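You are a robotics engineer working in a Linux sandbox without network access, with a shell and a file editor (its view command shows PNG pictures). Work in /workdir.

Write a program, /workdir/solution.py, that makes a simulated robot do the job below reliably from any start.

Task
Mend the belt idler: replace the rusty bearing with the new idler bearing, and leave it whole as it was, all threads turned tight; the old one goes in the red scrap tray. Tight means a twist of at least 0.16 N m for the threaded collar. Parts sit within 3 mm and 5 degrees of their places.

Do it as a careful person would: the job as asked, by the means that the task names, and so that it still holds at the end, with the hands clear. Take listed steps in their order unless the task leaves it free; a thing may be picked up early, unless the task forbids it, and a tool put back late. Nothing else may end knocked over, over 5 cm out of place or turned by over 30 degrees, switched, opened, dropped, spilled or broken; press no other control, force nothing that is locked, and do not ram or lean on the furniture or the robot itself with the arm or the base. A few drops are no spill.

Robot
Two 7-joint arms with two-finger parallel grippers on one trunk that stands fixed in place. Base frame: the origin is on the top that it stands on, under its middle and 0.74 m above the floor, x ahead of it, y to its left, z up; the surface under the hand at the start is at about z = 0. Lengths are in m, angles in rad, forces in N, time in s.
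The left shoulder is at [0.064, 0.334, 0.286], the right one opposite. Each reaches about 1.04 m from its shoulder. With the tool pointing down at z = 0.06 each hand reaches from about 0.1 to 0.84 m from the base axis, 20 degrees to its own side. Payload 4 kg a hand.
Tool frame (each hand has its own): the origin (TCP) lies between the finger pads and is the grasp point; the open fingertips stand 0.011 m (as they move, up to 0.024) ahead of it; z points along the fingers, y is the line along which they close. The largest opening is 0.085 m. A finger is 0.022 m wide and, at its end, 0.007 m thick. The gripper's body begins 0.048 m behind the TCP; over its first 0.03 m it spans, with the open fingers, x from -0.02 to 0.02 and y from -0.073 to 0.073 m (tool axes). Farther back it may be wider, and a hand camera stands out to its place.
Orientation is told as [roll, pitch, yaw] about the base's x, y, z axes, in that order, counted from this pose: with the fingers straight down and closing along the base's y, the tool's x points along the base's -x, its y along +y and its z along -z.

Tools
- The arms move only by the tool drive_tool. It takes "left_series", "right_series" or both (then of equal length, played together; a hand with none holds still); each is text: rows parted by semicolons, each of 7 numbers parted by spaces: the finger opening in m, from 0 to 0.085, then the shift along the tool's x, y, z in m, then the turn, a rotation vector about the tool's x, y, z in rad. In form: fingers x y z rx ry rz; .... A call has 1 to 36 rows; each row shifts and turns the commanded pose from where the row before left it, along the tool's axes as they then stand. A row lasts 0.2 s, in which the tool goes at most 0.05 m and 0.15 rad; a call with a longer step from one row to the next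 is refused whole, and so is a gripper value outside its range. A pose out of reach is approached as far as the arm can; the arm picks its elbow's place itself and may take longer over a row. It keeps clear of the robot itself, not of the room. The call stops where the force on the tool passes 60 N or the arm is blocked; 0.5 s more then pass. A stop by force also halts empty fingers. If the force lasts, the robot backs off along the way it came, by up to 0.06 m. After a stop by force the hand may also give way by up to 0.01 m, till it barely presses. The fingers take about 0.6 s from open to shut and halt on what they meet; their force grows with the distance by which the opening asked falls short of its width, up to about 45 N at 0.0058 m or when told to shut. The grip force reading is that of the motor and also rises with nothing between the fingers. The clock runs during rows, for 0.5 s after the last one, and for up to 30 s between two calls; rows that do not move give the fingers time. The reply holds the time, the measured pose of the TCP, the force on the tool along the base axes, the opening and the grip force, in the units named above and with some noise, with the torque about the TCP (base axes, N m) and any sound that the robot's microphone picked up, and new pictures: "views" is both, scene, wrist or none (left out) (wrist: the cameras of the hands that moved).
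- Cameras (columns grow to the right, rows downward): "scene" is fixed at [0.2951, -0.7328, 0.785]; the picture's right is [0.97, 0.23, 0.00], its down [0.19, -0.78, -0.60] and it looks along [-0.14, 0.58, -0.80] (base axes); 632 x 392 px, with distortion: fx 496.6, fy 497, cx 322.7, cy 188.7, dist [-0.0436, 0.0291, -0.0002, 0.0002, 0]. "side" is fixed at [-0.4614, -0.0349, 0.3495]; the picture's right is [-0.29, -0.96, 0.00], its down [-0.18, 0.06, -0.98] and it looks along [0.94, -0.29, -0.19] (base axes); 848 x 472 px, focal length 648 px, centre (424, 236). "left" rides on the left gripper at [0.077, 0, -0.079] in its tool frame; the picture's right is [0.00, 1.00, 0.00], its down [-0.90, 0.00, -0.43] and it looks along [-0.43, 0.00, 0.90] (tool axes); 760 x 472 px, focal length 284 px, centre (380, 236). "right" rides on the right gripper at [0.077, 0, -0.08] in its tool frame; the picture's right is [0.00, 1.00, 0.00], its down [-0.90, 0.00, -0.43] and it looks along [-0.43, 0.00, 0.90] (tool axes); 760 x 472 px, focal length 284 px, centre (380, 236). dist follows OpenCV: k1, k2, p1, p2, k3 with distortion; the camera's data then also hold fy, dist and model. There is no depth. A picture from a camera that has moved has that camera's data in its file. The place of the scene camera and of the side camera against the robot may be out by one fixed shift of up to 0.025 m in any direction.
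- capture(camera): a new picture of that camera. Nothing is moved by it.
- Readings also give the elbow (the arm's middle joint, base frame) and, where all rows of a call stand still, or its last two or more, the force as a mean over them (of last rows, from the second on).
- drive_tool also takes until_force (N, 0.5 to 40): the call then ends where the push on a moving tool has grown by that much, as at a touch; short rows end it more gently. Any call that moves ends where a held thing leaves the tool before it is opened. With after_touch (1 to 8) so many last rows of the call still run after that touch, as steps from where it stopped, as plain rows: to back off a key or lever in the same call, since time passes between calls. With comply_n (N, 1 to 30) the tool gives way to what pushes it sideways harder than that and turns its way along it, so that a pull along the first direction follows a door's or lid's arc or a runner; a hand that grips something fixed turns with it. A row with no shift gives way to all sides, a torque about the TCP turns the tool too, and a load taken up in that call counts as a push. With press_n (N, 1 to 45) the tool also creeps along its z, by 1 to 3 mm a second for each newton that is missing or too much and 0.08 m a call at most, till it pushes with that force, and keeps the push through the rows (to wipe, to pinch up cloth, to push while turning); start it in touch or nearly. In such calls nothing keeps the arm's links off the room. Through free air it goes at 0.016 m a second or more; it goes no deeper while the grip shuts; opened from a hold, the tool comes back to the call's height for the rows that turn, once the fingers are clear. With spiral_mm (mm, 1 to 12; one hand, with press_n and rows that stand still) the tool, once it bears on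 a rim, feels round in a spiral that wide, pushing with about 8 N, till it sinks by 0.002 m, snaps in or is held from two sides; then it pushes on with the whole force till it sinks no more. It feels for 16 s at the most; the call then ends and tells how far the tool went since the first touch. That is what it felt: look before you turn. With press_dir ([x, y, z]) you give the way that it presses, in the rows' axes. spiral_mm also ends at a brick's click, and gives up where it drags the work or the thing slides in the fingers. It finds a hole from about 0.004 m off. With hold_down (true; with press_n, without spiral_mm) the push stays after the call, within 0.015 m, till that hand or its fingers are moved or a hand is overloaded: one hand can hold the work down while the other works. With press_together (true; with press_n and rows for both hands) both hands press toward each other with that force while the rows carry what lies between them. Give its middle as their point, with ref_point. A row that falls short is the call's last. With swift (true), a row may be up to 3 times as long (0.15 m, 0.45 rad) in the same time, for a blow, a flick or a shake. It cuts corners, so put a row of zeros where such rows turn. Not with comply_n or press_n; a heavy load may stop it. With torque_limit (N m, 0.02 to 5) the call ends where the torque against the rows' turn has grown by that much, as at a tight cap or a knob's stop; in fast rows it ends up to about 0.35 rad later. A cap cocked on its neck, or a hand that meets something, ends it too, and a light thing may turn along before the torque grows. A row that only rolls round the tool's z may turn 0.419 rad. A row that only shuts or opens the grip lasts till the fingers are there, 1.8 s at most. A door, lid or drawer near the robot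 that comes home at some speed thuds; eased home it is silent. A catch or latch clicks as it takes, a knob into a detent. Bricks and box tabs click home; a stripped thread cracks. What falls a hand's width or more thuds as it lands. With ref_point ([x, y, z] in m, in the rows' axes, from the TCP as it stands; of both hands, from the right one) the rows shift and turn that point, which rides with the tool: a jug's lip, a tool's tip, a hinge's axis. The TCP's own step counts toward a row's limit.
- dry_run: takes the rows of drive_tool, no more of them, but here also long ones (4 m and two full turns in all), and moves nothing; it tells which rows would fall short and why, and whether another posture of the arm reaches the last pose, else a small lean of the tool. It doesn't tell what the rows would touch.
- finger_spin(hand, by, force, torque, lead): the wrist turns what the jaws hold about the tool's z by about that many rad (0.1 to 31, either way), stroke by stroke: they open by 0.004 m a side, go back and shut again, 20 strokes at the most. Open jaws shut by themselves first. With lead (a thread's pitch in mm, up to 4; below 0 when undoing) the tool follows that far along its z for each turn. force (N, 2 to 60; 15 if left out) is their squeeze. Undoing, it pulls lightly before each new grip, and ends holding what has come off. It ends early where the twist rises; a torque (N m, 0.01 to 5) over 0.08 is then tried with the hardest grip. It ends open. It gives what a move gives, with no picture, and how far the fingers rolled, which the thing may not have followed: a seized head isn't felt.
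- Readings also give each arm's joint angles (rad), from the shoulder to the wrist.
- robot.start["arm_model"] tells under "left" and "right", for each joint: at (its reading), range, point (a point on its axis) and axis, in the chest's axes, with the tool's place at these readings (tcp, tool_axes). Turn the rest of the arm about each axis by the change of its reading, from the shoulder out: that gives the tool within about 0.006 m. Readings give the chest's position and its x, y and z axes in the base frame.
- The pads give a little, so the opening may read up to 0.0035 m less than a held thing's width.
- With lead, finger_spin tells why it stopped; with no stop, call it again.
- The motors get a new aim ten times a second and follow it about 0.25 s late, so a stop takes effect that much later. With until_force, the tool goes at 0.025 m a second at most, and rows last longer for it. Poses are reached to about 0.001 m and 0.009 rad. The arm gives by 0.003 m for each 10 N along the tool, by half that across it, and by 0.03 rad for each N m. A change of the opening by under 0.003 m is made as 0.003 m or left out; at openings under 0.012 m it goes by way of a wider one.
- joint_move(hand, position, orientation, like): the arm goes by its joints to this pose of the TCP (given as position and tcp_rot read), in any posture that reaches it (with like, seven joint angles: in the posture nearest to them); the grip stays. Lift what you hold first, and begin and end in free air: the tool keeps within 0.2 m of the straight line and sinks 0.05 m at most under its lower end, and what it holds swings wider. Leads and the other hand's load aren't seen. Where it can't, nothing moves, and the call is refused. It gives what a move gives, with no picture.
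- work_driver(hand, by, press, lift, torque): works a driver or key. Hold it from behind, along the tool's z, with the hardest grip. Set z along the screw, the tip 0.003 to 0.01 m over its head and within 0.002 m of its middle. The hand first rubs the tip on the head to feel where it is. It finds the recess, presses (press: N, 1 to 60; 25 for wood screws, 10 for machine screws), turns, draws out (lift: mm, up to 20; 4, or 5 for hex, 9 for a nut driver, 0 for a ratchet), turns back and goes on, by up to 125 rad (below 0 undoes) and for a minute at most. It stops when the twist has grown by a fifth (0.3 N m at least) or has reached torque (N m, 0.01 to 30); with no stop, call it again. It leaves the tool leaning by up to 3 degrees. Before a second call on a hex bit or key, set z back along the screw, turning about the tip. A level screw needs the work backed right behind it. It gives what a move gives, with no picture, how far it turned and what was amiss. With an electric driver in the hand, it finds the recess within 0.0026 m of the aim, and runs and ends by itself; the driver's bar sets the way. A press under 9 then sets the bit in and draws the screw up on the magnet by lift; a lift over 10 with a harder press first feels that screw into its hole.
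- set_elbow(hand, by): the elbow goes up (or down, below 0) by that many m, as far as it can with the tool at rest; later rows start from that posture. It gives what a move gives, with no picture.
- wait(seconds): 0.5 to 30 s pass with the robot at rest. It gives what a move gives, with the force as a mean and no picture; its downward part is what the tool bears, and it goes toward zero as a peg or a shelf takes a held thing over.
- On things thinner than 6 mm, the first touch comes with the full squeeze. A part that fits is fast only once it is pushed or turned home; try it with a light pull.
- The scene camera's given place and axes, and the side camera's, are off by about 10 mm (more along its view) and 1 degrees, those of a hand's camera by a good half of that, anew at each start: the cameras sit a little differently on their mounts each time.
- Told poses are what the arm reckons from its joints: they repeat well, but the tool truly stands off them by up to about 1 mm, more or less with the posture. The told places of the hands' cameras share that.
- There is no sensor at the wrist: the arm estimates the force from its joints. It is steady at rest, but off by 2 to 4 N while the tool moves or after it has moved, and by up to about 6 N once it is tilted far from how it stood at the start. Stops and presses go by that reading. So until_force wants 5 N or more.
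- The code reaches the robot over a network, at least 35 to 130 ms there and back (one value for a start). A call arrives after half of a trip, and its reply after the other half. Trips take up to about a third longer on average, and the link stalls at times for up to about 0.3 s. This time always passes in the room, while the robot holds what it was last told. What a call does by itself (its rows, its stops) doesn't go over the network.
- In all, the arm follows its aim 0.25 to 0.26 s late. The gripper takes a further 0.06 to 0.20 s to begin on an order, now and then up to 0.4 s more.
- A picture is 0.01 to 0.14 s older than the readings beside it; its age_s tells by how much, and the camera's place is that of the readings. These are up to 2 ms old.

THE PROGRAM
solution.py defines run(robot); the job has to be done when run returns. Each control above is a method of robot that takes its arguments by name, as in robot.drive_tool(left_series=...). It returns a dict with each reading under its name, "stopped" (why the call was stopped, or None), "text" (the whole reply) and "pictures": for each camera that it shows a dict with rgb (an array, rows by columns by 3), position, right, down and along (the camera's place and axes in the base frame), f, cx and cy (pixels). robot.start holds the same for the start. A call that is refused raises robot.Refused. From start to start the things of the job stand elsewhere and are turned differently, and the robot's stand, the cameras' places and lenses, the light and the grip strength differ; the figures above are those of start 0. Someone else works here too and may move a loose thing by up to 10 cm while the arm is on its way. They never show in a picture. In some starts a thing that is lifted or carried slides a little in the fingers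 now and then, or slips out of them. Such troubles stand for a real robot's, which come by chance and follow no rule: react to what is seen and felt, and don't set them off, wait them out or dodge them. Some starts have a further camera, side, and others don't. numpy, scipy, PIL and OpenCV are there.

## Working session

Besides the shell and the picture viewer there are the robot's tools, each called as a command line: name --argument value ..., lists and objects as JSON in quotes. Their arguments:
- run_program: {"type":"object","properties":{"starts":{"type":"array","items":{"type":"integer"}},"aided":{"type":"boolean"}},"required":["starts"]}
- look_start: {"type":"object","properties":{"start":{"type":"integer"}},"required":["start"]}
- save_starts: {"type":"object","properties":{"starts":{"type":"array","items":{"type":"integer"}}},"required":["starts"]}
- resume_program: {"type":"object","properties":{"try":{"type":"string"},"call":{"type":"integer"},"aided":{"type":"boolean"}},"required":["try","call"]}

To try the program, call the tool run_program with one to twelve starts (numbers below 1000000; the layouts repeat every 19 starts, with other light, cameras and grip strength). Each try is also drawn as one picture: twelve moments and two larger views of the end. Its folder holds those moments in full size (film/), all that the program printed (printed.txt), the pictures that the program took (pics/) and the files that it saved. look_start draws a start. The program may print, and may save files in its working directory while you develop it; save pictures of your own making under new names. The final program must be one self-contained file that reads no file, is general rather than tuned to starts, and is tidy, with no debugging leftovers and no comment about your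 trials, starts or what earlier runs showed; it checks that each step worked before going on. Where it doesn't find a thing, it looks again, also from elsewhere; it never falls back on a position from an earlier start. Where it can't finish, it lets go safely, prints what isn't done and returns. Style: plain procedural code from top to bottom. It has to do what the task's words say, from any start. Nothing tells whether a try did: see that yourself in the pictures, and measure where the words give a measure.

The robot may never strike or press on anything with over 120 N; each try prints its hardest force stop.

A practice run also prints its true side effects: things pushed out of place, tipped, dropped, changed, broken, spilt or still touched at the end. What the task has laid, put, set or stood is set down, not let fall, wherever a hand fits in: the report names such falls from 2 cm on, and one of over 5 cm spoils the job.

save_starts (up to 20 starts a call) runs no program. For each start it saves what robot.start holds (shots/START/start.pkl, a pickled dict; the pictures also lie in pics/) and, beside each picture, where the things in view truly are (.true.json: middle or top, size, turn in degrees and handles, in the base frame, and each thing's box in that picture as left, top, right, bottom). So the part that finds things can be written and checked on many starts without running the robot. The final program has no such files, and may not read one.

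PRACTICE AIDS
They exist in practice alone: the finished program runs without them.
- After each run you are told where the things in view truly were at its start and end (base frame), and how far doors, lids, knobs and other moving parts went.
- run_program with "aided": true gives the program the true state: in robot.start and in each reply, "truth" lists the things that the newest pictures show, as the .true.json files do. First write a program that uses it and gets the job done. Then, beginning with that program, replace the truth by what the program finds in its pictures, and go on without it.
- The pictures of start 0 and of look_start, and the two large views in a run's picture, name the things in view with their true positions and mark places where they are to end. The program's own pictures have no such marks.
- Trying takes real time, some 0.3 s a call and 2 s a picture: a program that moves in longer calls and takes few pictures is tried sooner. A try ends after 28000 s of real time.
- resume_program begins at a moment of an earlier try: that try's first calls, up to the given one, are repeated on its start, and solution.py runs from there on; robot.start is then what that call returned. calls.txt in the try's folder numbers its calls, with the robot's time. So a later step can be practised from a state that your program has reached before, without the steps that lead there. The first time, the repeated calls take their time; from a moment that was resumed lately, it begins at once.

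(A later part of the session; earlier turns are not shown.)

```bash
cd /workdir && cat src/a_head.py src/c_motion.py
```

```text
"""Mend the belt idler: strip the shaft, scrap the rusty bearing, and build it up with the new one.

A pose is [x, y, z, yaw, lean] of the TCP; lean tips the tool about the line on which the fingers close.
"""
from collections import deque, namedtuple
from itertools import product
from types import SimpleNamespace

import cv2
import numpy as np
from scipy import ndimage, optimize
from scipy.spatial.transform import Rotation

# seat: height of the underside on the shaft. face: inner and outer radius of the coloured ring that is searched
# for, and its height. edges: outlines as (radius, lower z, upper z, side on which the channel is higher).
Thing = namedtuple('Thing', 'name radius height seat colour face channel edges')
SEAL = ((0.0145, 0.016, 0.016, 1), (0.0100, 0.016, 0.016, -1))
CAP = Thing('grease cap', 0.0085, 0.015, 0.103, 'red', (0, 0.0085, 0.007), (1, -1, 0), ((0.0085, 0, 0.0138, 1),))
COLLAR = Thing('threaded collar', 0.015, 0.014, 0.088, 'black', (0, 0.015, 0.007), (0, -1, 0),
               ((0.015, 0.004, 0.014, 1),))
UPPER = Thing('upper bearing', 0.0175, 0.016, 0.072, 'blue', (0.0105, 0.014, 0.016), (-1, 0, 1), SEAL)
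PULLEY = Thing('pulley', 0.029, 0.032, 0.048, 'grey', (0.020, 0.029, 0.032), (1, -1, 0), ((0.029, 0, 0.032, 1),))
SPACER = Thing('spacer', 0.0105, 0.016, 0.056, 'gold', (0.0075, 0.0105, 0.016), (1, 0, 0),
               ((0.0105, 0.016, 0.016, 1), (0.0075, 0.016, 0.016, -1)))
RUSTY = Thing('rusty bearing', 0.0175, 0.016, 0.040, 'brown', (0, 0.0175, 0.008), (1, -1, 0), ((0.0175, 0, 0.016, 1),))
NEW = UPPER._replace(name='new bearing', seat=0.040)
TRAY = Thing('scrap tray', 0.050, 0.028, None, 'red', (0, 0.050, 0.022), None, ())
STACK = (CAP, COLLAR, PULLEY, SPACER, RUSTY)       # from the top; the upper bearing comes off with the pulley
# Parts that have a right way up, as cylinders: (radius, lower z, upper z).
ONE_WAY = {CAP: ((0.0085, 0, 0.015),), COLLAR: ((0.010, 0, 0.004), (0.015, 0.004, 0.014)),
           PULLEY: ((0.028, 0, 0.032), (0.0175, 0.032, 0.040))}
TRAY_EXTRA = 0.015      # its half length less its half width
TRAY_FLOOR = 0.004
SHAFT = ((0.021, 0.037), (0.0072, 0.087), (0.0045, 0.112))      # radius and top of its steps

SIDE = {'left': 1, 'right': -1}
SHOULDER = {hand: np.array([0.064, 0.334 * side, 0.286]) for hand, side in SIDE.items()}
UPPER_ARM, FOREARM, WRIST = 0.421, 0.314, 0.31      # from shoulder to elbow, on to the wrist, and on to the TCP
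UP = np.array([0, 0, 1])
DOWN = np.diag([-1.0, 1.0, -1.0])
TIP = 0.0245            # fingertips ahead of the TCP
GRIP = 0.0262           # TCP above the underside of a gripped part
HOVER = 0.040           # from the last look to the grip
CARRY = 0.155           # TCP height at which a held part clears the shaft
SWING = 0.17            # and at which the tool is leant over
HIGH = 0.36             # and at which the hand clears everything
LEAD = 0.0015           # of the collar's thread
STROKE = 3.2
TIGHT = 0.16
LEANS = (0.0, 0.2, -0.2, 0.35, -0.35, 0.5)
TIPPING = 1.0           # lean with which a part is set down so that it falls onto its next face
FALLEN = 0.014          # height at which fallen parts are looked for
TRIES = 6

CELL = 0.004
GRID = np.stack(np.meshgrid(np.arange(-0.3, 0.76, CELL), np.arange(-0.8, 0.8, CELL), indexing='ij'), -1)
LEVELS = np.array([0.004, 0.012, 0.02, 0.03, 0.04, 0.05, 0.07, 0.09, 0.12, 0.15, 0.18, 0.21, 0.24, 0.27])
TALL = 0.28             # height assumed for unseen room on the bench
WALL = 1.0              # and beyond the ground that has been seen
SLANT = 2.3             # rise per run that the leaflet's sheet stays under
MARGINS = (0.004, 0.008, 0.016, 0.028)

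job = SimpleNamespace()


class Stuck(Exception):
    """The job cannot go on."""


# ---------------------------------------------------------------- moving

def wrap(angle):
    return (angle + np.pi) % (2 * np.pi) - np.pi


def axes(yaw, lean, roll=0.0):
    return Rotation.from_euler('xyz', [roll, lean, yaw]).as_matrix() @ DOWN


def reading(hand, name):
    return np.array(job.reply[f'{hand}_{name}'], float)


def here(hand):
    _, lean, yaw = reading(hand, 'tcp_rot')
    return np.array([*reading(hand, 'position'), yaw, lean])


def other(hand):
    return 'left' if hand == 'right' else 'right'


def polar(hand, point):
    x, y = point[:2] - SHOULDER[hand][:2]
    return np.hypot(x, y), np.arctan2(y, x)


def cartesian(hand, radius, azimuth):
    return SHOULDER[hand][:2] + radius * np.array([np.cos(azimuth), np.sin(azimuth)])


def wrist_turn(hand):
    """The tool's yaw against the forearm; the last joint lets it lie between 0 and 2 pi."""
    return np.pi - SIDE[hand] * reading(hand, 'joint angles')[6]


def facing(hand, xy, z, turn=np.pi, lean=0.0):
    """The pose at this place with about that turn of the wrist."""
    return np.array([*xy, z, polar(hand, xy)[1] + turn, lean])


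def backed(pose, distance):
    return pose - np.append(axes(*pose[3:])[:, 2] * distance, [0, 0])


def raised(pose, distance):
    return pose + [0, 0, distance, 0, 0]


def in_reach(hand, pose):
    return 0.255 < spread(backed(pose, WRIST)[:3] - SHOULDER[hand]) < 0.71


def rows_along(hand, path, step=0.04, turn=0.14):
    """Rows that lead from the measured pose through the poses of the path."""
    last = np.append(here(hand), reading(hand, 'tcp_rot')[0])
    frame, rows = axes(*last[3:]), []
    for pose in path:
        change = np.append(pose, 0) - last
        change[3] = wrap(change[3])
        count = int(max(np.linalg.norm(change[:3]) / step, np.linalg.norm(change[3:]) / turn)) + 1
        for k in range(1, count + 1):
            ahead = axes(*(last + change * k / count)[3:])
            rows.append([*(frame.T @ change[:3] / count), *Rotation.from_matrix(frame.T @ ahead).as_rotvec()])
            frame = ahead
        last = last + change
    return rows


def series(hand, rows):
    return {f'{hand}_series': '; '.join(' '.join(f'{v:.6f}' for v in (job.jaws[hand], *row)) for row in rows)}


def drive(hand, rows, **options):
    """Play the rows; returns why they were stopped, or None."""
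    for first in range(0, len(rows), 36):
        job.reply = job.robot.drive_tool(**series(hand, rows[first:first + 36]), **options)
        if job.reply['stopped']:
            break
    return job.reply['stopped']


def push(distance, step=0.002):
    """Rows that shift along the fingers."""
    count = int(abs(distance) / step - 1e-6) + 1
    return [[0, 0, distance / count, 0, 0, 0]] * count


def roll(angle, step=0.35, lead=0.0):
    """Rows that turn about the fingers, clockwise from above, and follow a thread of that lead."""
    count = int(abs(angle) / step) + 1
    return [[0, 0, lead * angle / count / (2 * np.pi), 0, 0, angle / count]] * count


def set_jaws(hand, opening):
    job.jaws[hand] = opening
    drive(hand, push(0))


def holds(hand, part):
    return job.jaws[hand] == 0 and abs(reading(hand, 'opening') - 2 * part.radius + 0.0005) < 0.003


def can_follow(hand, path):
    rows = rows_along(hand, path[:-3:max(2, len(path) // 12)] + path[-3:], 1.0, 1.0)
    return 'fall short' not in job.robot.dry_run(**series(hand, rows))['text']


def route(hand, goal, chart, points, bulge):
    """A path that swings about the shoulder to the goal and stays over the chart's heights."""
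    start = here(hand)
    (r0, a0), (r1, a1) = polar(hand, start), polar(hand, goal)
    forearm = start[3] - wrist_turn(hand)
    yaw = forearm + wrap(a1 - forearm) + (goal[3] - a1) % (2 * np.pi)
    length = spread(goal[:2] - start[:2]) + 2 * abs(bulge)
    count = int(max(length / 0.035, np.hypot(yaw - start[3], goal[4] - start[4]) / 0.135)) + 1
    fine = np.array([[*cartesian(hand, r0 + (r1 - r0) * t + bulge * np.sin(np.pi * t), a0 + (a1 - a0) * t),
                      *(start[2:] + t * (np.array([goal[2], yaw, goal[4]]) - start[2:]))]
                     for t in np.linspace(0, 1, 3 * count + 1)])
    low = np.array([pose[2] + lift_needed(chart, points, pose) + 0.005 for pose in fine])
    if low[0] > WALL / 2:
        low = np.minimum(low, TALL + TIP + 0.005)
    z = np.maximum(fine[:, 2], ndimage.maximum_filter1d(low, 5))
    fine[:, 2] = np.minimum(np.maximum.accumulate(z), np.maximum.accumulate(z[::-1])[::-1])
    return [*fine[::3], goal]


def right_elbow(hand):
    """Set the elbow up again if it has swung aside, as it does when the tool turns."""
    radius, azimuth = polar(hand, reading(hand, 'elbow'))
    if abs(radius * np.sin(azimuth - polar(hand, backed(here(hand), WRIST))[1])) > 0.06:
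        job.reply = job.robot.set_elbow(hand=hand, by=0.2)


def follow(hand, path):
    """Drive along the path in stages that keep the elbow up; returns why it was stopped."""
    for stage in np.array_split(path, int(abs(path[-2][3] - path[0][3]) / 0.9) + 1):
        stopped = drive(hand, rows_along(hand, stage))
        if stopped:
            return stopped
        right_elbow(hand)
    return ''


def posture(hand, pose):
    """The joint angles at this pose with the elbow up."""
    wrist = backed(pose, WRIST)[:3]
    radius, azimuth = polar(hand, wrist)
    rise = wrist[2] - SHOULDER[hand][2]
    elbow = np.arccos(min((radius ** 2 + rise ** 2 - UPPER_ARM ** 2 - FOREARM ** 2) / (2 * UPPER_ARM * FOREARM), 1))
    shoulder = np.arctan2(radius, rise) - np.arctan2(FOREARM * np.sin(elbow), UPPER_ARM + FOREARM * np.cos(elbow))
    forearm = Rotation.from_euler('ZY', [azimuth, shoulder + elbow]).as_matrix()
    twist, bend, turn = Rotation.from_matrix(forearm.T @ axes(*pose[3:]) * [-1, -1, 1]).as_euler('ZYZ')
    if abs(twist) > 2:
        twist, bend, turn = wrap(twist + np.pi), -bend, wrap(turn + np.pi)
    side = SIDE[hand]
    return [-side * azimuth, shoulder, 0, elbow, side * twist, bend, side * turn]


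def swing(hand, lean):
    """Lean the tool about the TCP by the joints; rows would throw the elbow aside where the wrist gets straight."""
    start = here(hand)
    for tilt in np.linspace(start[4], lean, int(abs(lean - start[4]) / 0.4) + 2)[1:]:
        try:
            job.reply = job.robot.joint_move(hand=hand, position=start[:3].tolist(), orientation=[0, tilt, start[3]],
                                             like=posture(hand, np.append(start[:4], tilt)))
        except job.robot.Refused:
            return False
        if job.reply['stopped']:
            return False
    return True


def travel(hand, goals, then=0.0, load=None, opening=None):
    """Go to the first of the poses from which the tool can also go on by `then`; returns it, or None."""
    twist, bend = reading(hand, 'joint angles')[4:6]
    if bend < 0 or here(hand)[4] > max(LEANS) + 0.1:
        rise_to(hand, SWING if abs(twist) < 1.8 else HIGH)
        swing(hand, 0.0)
    if opening is not None:
        job.jaws[hand] = opening
    chart = widened(heights(), 0.012)
    chart[spread(GRID - here(other(hand))[:2]) < 0.08] = WALL
    points = hand_points(max(reading(hand, 'opening'), job.jaws[hand]), load)
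    for attempt, bulge in enumerate((0.0, 0.0, -0.1, 0.1, -0.2)):
        if attempt == 1 and goals:
            job.reply = job.robot.set_elbow(hand=hand, by=0.2)
        for goal in goals[:None if attempt else 3]:
            path = route(hand, goal, chart, points, bulge)
            if max(pose[2] for pose in path) > WALL / 2 or not can_follow(hand, path + [raised(goal, -then)]):
                continue
            stopped = follow(hand, path)
            if load and not holds(hand, load):
                return None
            if 'force' in stopped or 'blocked' in stopped:
                reached = np.argmin([np.linalg.norm(pose[:3] - here(hand)[:3]) for pose in path])
                drive(hand, rows_along(hand, path[:max(reached, 1)][::-1]))
                return None
            if np.linalg.norm(here(hand)[:3] - goal[:3]) < 0.01:
                drive(hand, rows_along(hand, [goal]))
                return None if load and not holds(hand, load) else goal
    return None


def feel(hand, goal):
    """Move straight to the goal or until the tool touches something; a stop that gives way is passed."""
    for _ in range(TRIES):
        before = here(hand)
        if not drive(hand, rows_along(hand, [goal], 0.004), until_force=8) or here(hand)[2] > before[2] - 0.001:
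            return


def rise_to(hand, z, step=0.02):
    """Go straight up, also under load."""
    pose = here(hand)
    drive(hand, rows_along(hand, [raised(pose, max(z - pose[2], 0))], step))


def make_way(hand):
    """Swing this arm outward over open ground until it is clear of the other one's work."""
    work = [job.axis, *(at[:2] for at in job.at.values() if polar(other(hand), at)[0] < 0.8)]
    swept = np.concatenate([np.linspace(SHOULDER[other(hand)][:2], xy, 20) for xy in work])
    ground, places = within(job.free[0]), []
    for azimuth in SIDE[hand] * np.arange(-0.75, 1.8, 0.3):
        xy = cartesian(hand, 0.26, azimuth)
        if places and (spread(swept - places[0]).min() > 0.3 or lookup(ground, xy) < 0.12):
            break
        places.insert(0, xy)
    goals = [facing(hand, xy, HIGH) for xy in places]
    for _ in range(3):
        if travel(hand, goals, opening=0.085) is goals[0]:
            return
        job.reply = job.robot.set_elbow(hand=hand, by=0.2)
    if here(hand)[2] < HIGH - 0.02:
        raise Stuck(f'the {hand} arm cannot make way')


def use(hand):
    if job.active != hand:
        make_way(other(hand))
        job.active = hand
```

```bash
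cd /workdir && cat src/d_find.py src/e_shaft.py
```

```text
# ---------------------------------------------------------------- finding things

def look(camera):
    """Take a picture, add it to the map and follow the things that have been moved."""
    view = make_view(camera, job.robot.capture(camera=camera)['pictures'][camera])
    job.views.append(view)
    carve(view)
    for thing, at in job.at.items():
        if camera in job.mount and is_bare(view, thing, at):
            seen = locate(view, thing, at[:2], 0.15)
            job.at[thing] = at if seen is None else seen
    return view


def look_down(hand, xy, z, turn):
    """A picture from above this place, or as near to it as the arm and the room allow; else None."""
    radius, azimuth = polar(hand, xy)
    pose = facing(hand, cartesian(hand, np.clip(radius, 0.27, min(0.65, 0.76 - 0.45 * z)), azimuth), z, turn)
    pose = raised(pose, max(0, lift_needed(widened(heights(slanted=True), 0.012), hand_points(0.085), pose) + 0.005))
    return None if travel(hand, [pose], opening=0.085) is None else look(hand)


def survey():
    """Look over the bench with both hands until the idler is found."""
    hands = sorted(SIDE, key=lambda hand: SIDE[hand] * here(hand)[1])
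    for attempt, turn in enumerate((None, np.pi, 1.2, 5.0)):
        for hand in hands:
            look_down(hand, np.array([0.25, 0.16 * SIDE[hand]]), HIGH, turn or np.clip(wrist_turn(hand), 1.2, 5.0))
        cap = find_cap(job.views) if attempt else None
        if cap is not None:
            return cap
    raise Stuck('the idler is not to be found')


def calibrate(hand, thing, xy, base):
    """Look at a round thing from all sides to learn how the hand's camera sits; returns its place, or None."""
    top = base + thing.height
    for _ in range(2):
        sightings = []
        for rise, turn in ((0.18, np.pi), (0.12, 4.7), (0.047, 5.5), (0.047, 3.93), (0.047, 2.36), (0.047, 0.79),
                           (0.12, 1.57)):
            view = look_down(hand, xy, top + rise, turn)
            seen = None if view is None else locate(view, thing, xy, 0.05 if sightings else 0.12, base)
            if seen is not None:
                sightings.append((view, project(view, np.append(seen, top))[:2]))
                job.mount[hand], xy, miss = solve_mount(sightings, xy, top)
        if len(sightings) >= 4 and miss < 2:
            for view in job.views:
                if view.camera == hand:
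                    carve(view)
            return xy
        job.mount.pop(hand, None)
    return None


def hunt(thing, around):
    """Look over the bench from place after place; yields where the thing may be, and whether it seems to stand."""
    tall = heights() > 0.15
    places = around + square(0.8, 0.2).reshape(-1, 2)
    hidden = lookup(tall, np.linspace(job.axis, places, 40)).any(0)
    places = [around, *places[(lookup(within(job.bench[0]), places) > 0.03) & ~hidden & (spread(places - around) > 0)]]
    near_tall = widened(tall, 0.11) > 0
    first = job.main if polar(job.main, around)[0] < 0.72 else other(job.main)
    for hand in (first, other(first)):
        use(hand)
        for xy in sorted(places, key=lambda xy: spread(xy - around)):
            if polar(hand, xy)[0] > 0.8:
                continue
            views, z = [], 0.31 if lookup(near_tall, xy) else 0.2
            for view in filter(None, (look_down(hand, xy, z, turn) for turn in (np.pi, 5.2, 1.1))):
                views.append(view)
                yield locate(view, thing, around, 0.45), True
            if views and thing is not TRAY:
                yield stray(thing, views, xy), False


def find(thing, around):
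    """Where a thing is and where its top points; doubtful sightings are checked from all sides."""
    rejected = []
    for seen, standing in hunt(thing, around):
        if seen is None or any(spread(seen - xy) < 0.02 for xy in rejected):
            continue
        if (standing and thing not in ONE_WAY) or (thing is RUSTY and in_tray(seen)):
            return seen, UP
        z = 0.055 + 2 * thing.radius + max(abs(polar(job.active, seen)[0] - 0.46) - 0.19, 0)
        views = list(filter(None, (look_down(job.active, seen, z, turn) for turn in (0.79, 2.36, 3.93, 5.5))))
        if len(views) > 1:
            xy, up, fit = pose_of(thing, views, seen)
            plain = up[2] and sum(locate(view, thing, xy, 0.01) is not None for view in views) > 1
            if plain or fit > 0.25:
                return xy, (collar_top(views, xy) if thing is COLLAR and up[2] else up)
        rejected.append(seen)
    raise Stuck(f'the {thing.name} is not to be found')


def search(thing, around):
    """Note where a thing is; a fallen part is stood up first, and one that is hard to see is moved into the open."""
    expected = np.zeros(3)
    for _ in range(2 * TRIES):
        job.at.pop(thing, None)
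        xy, up = find(thing, around)
        if up is None:
            up = UP
        elif up[2] > 0:
            job.at[thing] = xy
            return
        if thing is CAP and not up[2] and up @ expected < 0:
            up = -up
        expected = shift_out(thing, xy, up)
        around = here(job.active)[:2]
    raise Stuck(f'the {thing.name} cannot be stood up')


# ---------------------------------------------------------------- parts on the bench

def wide(part):
    return 2 * part.radius + 0.016


def stances(hand, part, xy, base, lean, without):
    """Poses that grip the part at this place, the roomiest first."""
    top = heights(without)
    charts = [widened(top, margin) for margin in MARGINS]
    points = hand_points(wide(part))
    rated = []
    for twist in np.arange(-12, 13) * 0.225:
        pose = backed(facing(hand, xy, base + 0.01 * (1 + abs(lean)), np.pi + twist, lean), GRIP - 0.01)
        room = sum(lift_needed(chart, points, pose) <= 0 for chart in charts)
        if room and in_reach(hand, pose) and in_reach(hand, raised(pose, HOVER)):
            rated.append((room - 0.6 * abs(twist), pose))
    return [pose for _, pose in sorted(rated, key=lambda entry: -entry[0])]


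def bench_stances(hand, part, xy, lean):
    return stances(hand, part, xy, TRAY_FLOOR * in_tray(xy), lean, part)


def ways(part, places):
    """The hands and leans with which the part can be gripped at all these places, the plainest first."""
    return [(hand, lean) for hand in (job.main, other(job.main)) for lean in LEANS
            if all(bench_stances(hand, part, xy, lean) for xy in places)]


def hover(hand, part, xy, lean, load=None):
    """Go above the place; returns the pose for the grip, or None."""
    goals = [raised(pose, HOVER) for pose in bench_stances(hand, part, xy, lean)[:12]]
    pose = travel(hand, goals, HOVER, load, None if load else wide(part))
    return None if pose is None else raised(pose, -HOVER)


def can_tip(hand, part, pose):
    """Whether the arm can swing into this steep lean, with its wrist clear of the walls and of the other arm."""
    upright = np.array([*pose[:2], SWING, pose[3], 0])
    wrist = backed(pose, WRIST)[:2]
    twist, bend = posture(hand, pose)[4:6]
    return ((abs(twist) < 0.05 or 0.9 < bend < 1.8) and in_reach(hand, upright)
            and polar(other(hand), wrist)[0] > 0.25 and lookup(within(job.free[0]), wrist) > 0.15
            and lift_needed(widened(heights(), MARGINS[2]), hand_points(wide(part), part), upright) < 0)


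def lean_over(hand, part, xy):
    """Hold the part above the place, leaning so far that it will tip; returns the pose to let go, or None."""
    pose = next((pose for pose in bench_stances(hand, part, xy, TIPPING) if can_tip(hand, part, pose)), None)
    if pose is None or travel(hand, [np.array([*pose[:2], SWING, pose[3], 0])], load=part) is None:
        return None
    return pose if swing(hand, TIPPING) and not drive(hand, rows_along(hand, [raised(pose, HOVER)])) else None


def pick(hand, part, pose):
    """From above the pose, go down, grip the part and lift it; False if it is not held then."""
    drive(hand, rows_along(hand, [raised(pose, HOVER / 2)]))
    feel(hand, pose)
    if here(hand)[2] < pose[2] + 0.003:
        set_jaws(hand, 0)
        if not holds(hand, part):
            set_jaws(hand, wide(part))
    rise_to(hand, pose[2] + HOVER)
    return holds(hand, part)


def take(part, destinations=()):
    """Pick up a loose part in a way that also serves these places; returns the hand and its lean, or None."""
    barred, confirmed, aim = set(), False, job.at[part]
    for _ in range(4 * TRIES):
        if spread(job.at[part] - aim) > 0.003:
            barred, confirmed = set(), False
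        aim = job.at[part]
        open_ways = [way for way in ways(part, [aim, *destinations]) if way not in barred]
        if not open_ways:
            break
        hand, lean = open_ways[0]
        use(hand)
        if hand not in job.mount and calibrate(hand, part, aim, 0.0) is None:
            barred.update((hand, lean) for lean in LEANS)
            continue
        pose = hover(hand, part, aim, lean)
        if pose is None:
            barred.add((hand, lean))
            continue
        view = look(hand)
        seen = locate(view, part, job.at[part], 0.03)
        if seen is None and confirmed and not is_bare(view, part, aim):
            seen = aim
        if seen is not None:
            job.at[part] = seen
            if spread(seen - aim) > 0.003:
                continue
            if pick(hand, part, pose + [*(seen - aim), 0, 0, 0]):
                del job.at[part]
                return hand, lean
            barred.add((hand, lean))
        search(part, aim)
        confirmed = True
    return None


def put(hand, part, xy, lean):
    """Set the held part down at this place; False if it is still held, or was lost on the way."""
    floor = in_tray(xy)
    pose = lean_over(hand, part, xy) if lean == TIPPING else hover(hand, part, xy, lean, part)
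    if pose is None:
        return False
    look(hand)
    if in_tray(xy) != floor or lift_needed(widened(heights(), MARGINS[0]), hand_points(wide(part), part), pose) > 0:
        return False
    feel(hand, raised(pose, -0.008))
    down = holds(hand, part) and here(hand)[2] < pose[2] + 0.012
    if down:
        set_jaws(hand, wide(part))
        job.at[part] = xy
    rise_to(hand, pose[2] + HOVER)
    return down


def free_places(part, shared):
    """Clear places on the bench near the idler, the handiest first; shared ones lie in reach of both hands."""
    top = heights()
    away = spread(GRID - job.axis)
    room = ndimage.distance_transform_edt(job.bench[0] & (top == 0)) * CELL
    elbow_room = ndimage.distance_transform_edt((top < 0.1) | (away < 0.035)) * CELL
    chart = (away + 20 * np.maximum(0.14 - GRID[..., 0], 0) ** 2
             + 4 * np.maximum(0.07 - room, 0) + 2 * np.maximum(0.13 - elbow_room, 0))
    places = GRID[room > part.radius + 0.02]
    passed = lookup(top * (away > 0.035), np.linspace(job.axis, places, 12))
    cost = lookup(chart, places) + 0.6 * np.mean(passed > 0, 0) + 2 * passed.max(0)
    for hand in SIDE:
        radius = spread(places - SHOULDER[hand][:2])
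        cost += 0.3 * (radius < 0.21) + 0.5 * (abs(radius - 0.48) > 0.2) * (shared or hand == job.main)
    while len(places):
        best = places[np.argmin(cost)]
        yield best
        apart = spread(places - best) > 0.03
        places, cost = places[apart], cost[apart]


def park(hand, part, lean=0.0):
    """Set the held part down where it is wanted next; False if it was lost on the way."""
    if part is RUSTY and any(holds(hand, part) and put(hand, part, job.at[TRAY][:2], lean) for _ in range(2)):
        return True
    for xy in free_places(part, part is RUSTY or hand != job.main):
        if not holds(hand, part):
            return False
        if (part is RUSTY or bench_stances(job.main, part, xy, 0.0)) and put(hand, part, xy, lean):
            return True
    raise Stuck(f'there is no room to set down the {part.name}')


def awkward_grips(hand, part, xy, up):
    """Grips for a fallen or cornered part as (pose, the part as the jaws meet it, whether to tip it), best first."""
    endwise = part._replace(radius=ONE_WAY.get(part, [[part.height]])[-1][-1] / 2)
    families = [(0, part), (np.pi, part), (np.pi / 2, endwise), (-np.pi / 2, endwise)]
    yaw = np.arctan2(-up[1], -up[0])
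    base = TRAY_FLOOR * in_tray(xy) + (0 if up[2] else np.clip(part.radius - 0.01, 0, 0.008))
    chart = widened(heights(part, slanted=True), MARGINS[0])
    may_tip = hand == job.main and up[2] <= 0
    rated = []
    for turn, shape in [(turn, part) for turn in np.arange(0, 6.2, 0.3)] if up[2] else families:
        points = hand_points(wide(shape))
        for lean, shift in product(LEANS, (0, 0.004, -0.004, 0.008, -0.008)):
            middle = xy + shift * np.array([np.cos(yaw + turn), np.sin(yaw + turn)])
            pose = backed(np.array([*middle, base + 0.01 * (1 + abs(lean)), yaw + turn, lean]), GRIP - 0.01)
            tip = may_tip and shape is part and (lean < 0 if up[2] else lean <= 0)
            helps = tip and bool(up[2] or turn == 0 or part not in ONE_WAY)
            blocked = max(lift_needed(chart, points, pose), 0)
            twist = abs(wrap(pose[3] - polar(hand, xy)[1] - np.pi))
            if blocked < 0.015 and twist < 2.7 and in_reach(hand, pose) and in_reach(hand, raised(pose, HOVER)):
                cost = 300 * blocked + 100 * abs(shift) + abs(lean + 0.35 * (up[2] < 0)) + 0.1 * twist - helps
                rated.append((cost, pose, shape, tip))
    return [entry[1:] for entry in sorted(rated, key=lambda entry: entry[0])[:15]]


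def shift_out(part, xy, up):
    """Move an awkward part into the open, tipping a fallen one onto its next face; returns its top's direction."""
    above = HOVER + part.radius
    for hand in (job.main, other(job.main)):
        grips = deque(awkward_grips(hand, part, xy, up))
        grips.rotate(-4 * job.misses)
        for pose, shape, tip in grips:
            use(hand)
            if travel(hand, [raised(pose, above)], above, opening=wide(shape)) is None:
                continue
            job.misses = 0 if pick(hand, shape, pose) else job.misses + 1
            if holds(hand, shape) and park(hand, shape, TIPPING if tip else pose[4]):
                del job.at[shape]
                return axes(*here(hand)[3:]) @ axes(*pose[3:]).T @ up
            return up
    raise Stuck(f'the {part.name} lies where it cannot be gripped')


def move_on(part, way):
    """Bring a part to a better place: it is held in this way, or, with no way, it stands in a corner."""
    if way is None:
        shift_out(part, job.at.pop(part), UP)
    elif park(way[0], part, way[1]) and part is not RUSTY:
        return
    search(part, here(job.active)[:2])


def fetch(part):
    """Take a loose part upright in the main hand; one that lies awkwardly is moved to a better place first."""
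    for _ in range(TRIES):
        way = take(part)
        if way == (job.main, 0):
            return
        move_on(part, way)
    raise Stuck(f'the {part.name} is out of reach')


def scrap():
    """See that the rusty bearing is in the tray; it may have to go from hand to hand by way of the bench."""
    search(RUSTY, job.at[RUSTY])
    for _ in range(2 * TRIES):
        if in_tray(job.at[RUSTY]):
            return
        move_on(RUSTY, take(RUSTY, [job.at[TRAY][:2]]) or take(RUSTY))
    raise Stuck('the rusty bearing cannot be brought to the tray')


# ---------------------------------------------------------------- parts on the shaft

def over_shaft(part, opening=None, load=None):
    """Bring the main hand above the shaft; False if its load was lost on the way."""
    use(job.main)
    goals = stances(job.main, part, job.axis, part.seat, 0.0, SHAFT)
    depth = CARRY - part.seat - GRIP
    job.stance = travel(job.main, [raised(pose, depth) for pose in goals], depth, load, opening)
    if job.stance is None and (load is None or holds(job.main, load)):
        raise Stuck('the shaft is out of reach')
    return job.stance is not None


def on_axis(z):
    return raised(job.stance, z - CARRY)


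def probe(part):
    """Feel for the part on the shaft with the fingertips; returns the height of its underside, or None."""
    over_shaft(part, {CAP: 0.0, PULLEY: 0.042}.get(part, 0.018))
    feel(job.main, on_axis(part.seat + part.height + TIP - 0.008))
    base = here(job.main)[2] - TIP - part.height
    if base > part.seat - 0.005:
        return base
    rise_to(job.main, CARRY)
    return None


def grip(part, base):
    """From the probing touch, go round the part and shut the fingers on it."""
    drive(job.main, push(-0.003))
    set_jaws(job.main, wide(part))
    feel(job.main, on_axis(base + GRIP))
    set_jaws(job.main, 0)


def release(part):
    set_jaws(job.main, wide(part))
    rise_to(job.main, CARRY)


def ease_to(part, base):
    """Shift the gripped part along the shaft while twisting it to and fro, which eases a tight fit."""
    hand = job.main
    for _ in range(8):
        left = np.clip(here(hand)[2] - GRIP - base, -0.01, 0.01)
        if abs(left) < 0.001 or not holds(hand, part):
            return
        if drive(hand, [[0, 0, left / 12, 0, 0, 0.4 * way] for way in [-1] * 3 + [1] * 6 + [-1] * 3]):
            return


def regrip_collar(z, turn):
    """Open, roll the wrist to that turn and grip the collar again."""
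    hand = job.main
    set_jaws(hand, wide(COLLAR))
    job.stance = facing(hand, job.axis, CARRY, turn)
    drive(hand, roll((here(hand)[3] - job.stance[3] + turn) % (2 * np.pi) - turn, 0.4))
    drive(hand, rows_along(hand, [on_axis(z)]))
    set_jaws(hand, 0)


def unscrew():
    """Undo the gripped collar stroke by stroke until it follows a light pull."""
    hand = job.main
    for _ in range(16):
        regrip_collar(here(hand)[2], np.pi - STROKE / 2)
        before = here(hand)[2]
        drive(hand, roll(-STROKE, 0.4, LEAD) + push(-0.006, 0.003))
        if here(hand)[2] > before + 0.0045:
            return
    raise Stuck('the collar does not come undone')


def screw_on(angle, step, **options):
    """Turn the collar down its thread by one stroke and let go; True if it bore the twist that is asked."""
    hand = job.main
    regrip_collar(max(here(hand)[2], job.seat[COLLAR] + GRIP + 0.001), np.pi + angle / 2)
    stopped = drive(hand, push(0.001) + roll(angle, step, LEAD), **options)
    borne = reading(hand, 'wrist_torque')[2]
    set_jaws(hand, wide(COLLAR))
    return bool(stopped) or borne - reading(hand, 'wrist_torque')[2] > TIGHT


def tighten():
    """Run the collar down until it stops, and prove it with a slow stroke on which the pads slip."""
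    return any(screw_on(STROKE, 0.4, torque_limit=0.35) and screw_on(0.6, 0.04) for _ in range(14))


def remove(part):
    """Take the topmost part off the shaft and set it down."""
    hand, last_held = job.main, job.axis
    for _ in range(TRIES):
        base = probe(part)
        if base is None and part not in job.seat:
            raise Stuck(f'the {part.name} is not on the shaft')
        if base is None:
            return search(part, last_held)
        job.seat.setdefault(part, base)
        grip(part, base)
        if part is COLLAR:
            unscrew()
        elif part is not CAP:
            ease_to(part, min(base + 0.015, 0.09) if part is PULLEY else 0.09)
        if holds(hand, part):
            rise_to(hand, CARRY, 0.004)
        if holds(hand, part) and here(hand)[2] > CARRY - 0.015 and park(hand, part):
            return
        last_held = here(hand)[:2]
        release(part)
    raise Stuck(f'the {part.name} does not come off')


def insert(part):
    """Lower the held part onto the shaft as far as it goes easily."""
    hand = job.main
    feel(hand, on_axis(part.seat + GRIP - 0.008))
    entered = {NEW: 0.086, UPPER: 0.086, COLLAR: 0.106, CAP: 0.109}.get(part, 0.07)
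    if here(hand)[2] - GRIP > entered and holds(hand, part):
        drive(hand, push(0) * 3, press_n=12, spiral_mm=4)
        feel(hand, on_axis(part.seat + GRIP - 0.008))
    if part is NEW:
        ease_to(part, job.seat[part])


def mount(part):
    """Put a part on the shaft and make sure that it sits as low as it did before."""
    hand, last_held = job.main, job.axis
    for _ in range(TRIES):
        if part in job.at:
            fetch(part)
            if over_shaft(part, load=part):
                insert(part)
            last_held = here(hand)[:2]
            release(part)
        base = probe(part)
        if base is None:
            search(part, last_held)
            continue
        tight = True
        if part is COLLAR:
            grip(part, base)
            tight = tighten()
            release(part)
            base = probe(part)
        elif part is CAP or base > job.seat[part] + 0.0007:
            drive(hand, push(0) * 12, press_n=42)
            drive(hand, push(-0.025, 0.005))
            base = probe(part)
        rise_to(hand, CARRY)
        if base is not None and abs(base - job.seat[part]) > 0.0012:
            remove(part)
            search(part, job.at[part])
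        elif base is not None and tight:
            return
    raise Stuck(f'the {part.name} does not go home')


# ---------------------------------------------------------------- the job

def begin(robot):
    job.robot, job.reply = robot, robot.start
    job.jaws = {hand: min(float(reading(hand, 'opening')), 0.085) for hand in SIDE}
    job.mount, job.at, job.seat = {}, {}, {}
    job.axis, job.active, job.misses = np.zeros(2), None, 0
    job.free = np.zeros((len(LEVELS), *GRID.shape[:2]), bool)
    job.bench = job.free[:1].copy()
    job.views = deque((make_view(camera, picture) for camera, picture in robot.start['pictures'].items()
                       if camera != 'side'), 16)
    for view in job.views:
        carve(view)


def find_work():
    """Find the idler's shaft, choose the hand that works on it, and find the tray and the new bearing."""
    job.axis = survey()
    job.main = min(SIDE, key=lambda hand: abs(polar(hand, job.axis)[0] - 0.47))
    use(job.main)
    axis = calibrate(job.main, CAP, job.axis, CAP.seat)
    if axis is None:
        raise Stuck('the idler cannot be seen well enough')
    job.axis = axis
    for thing in (TRAY, NEW):
        sightings = (locate(view, thing, job.axis, 0.45) for view in reversed(job.views))
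        seen = next((at for at in sightings if at is not None), None)
        job.at[thing] = find(thing, job.axis)[0] if seen is None else seen
    make_way(other(job.active))


def let_go():
    """Set down whatever is held, open the fingers and lift the hands clear."""
    for hand in SIDE:
        if job.jaws[hand] == 0 and reading(hand, 'opening') > 0.005:
            feel(hand, raised(here(hand), GRIP - 0.003 - here(hand)[2]))
            set_jaws(hand, min(reading(hand, 'opening') + 0.016, 0.085))
        rise_to(hand, 0.25)


def run(robot):
    begin(robot)
    undone = ['taking off the rusty bearing', 'building up the idler', 'scrapping the rusty bearing']
    try:
        find_work()
        for part in STACK:
            remove(part)
        undone.pop(0)

        job.seat[NEW], job.seat[UPPER] = job.seat[RUSTY], job.seat[COLLAR] - UPPER.height
        for part in (NEW, SPACER, PULLEY, UPPER, COLLAR, CAP):
            mount(part)
        undone.pop(0)

        scrap()
    except (Stuck, robot.Refused) as trouble:
        print(f'Stopped: {trouble}. Not done: {", ".join(undone)}.')
    let_go()
```

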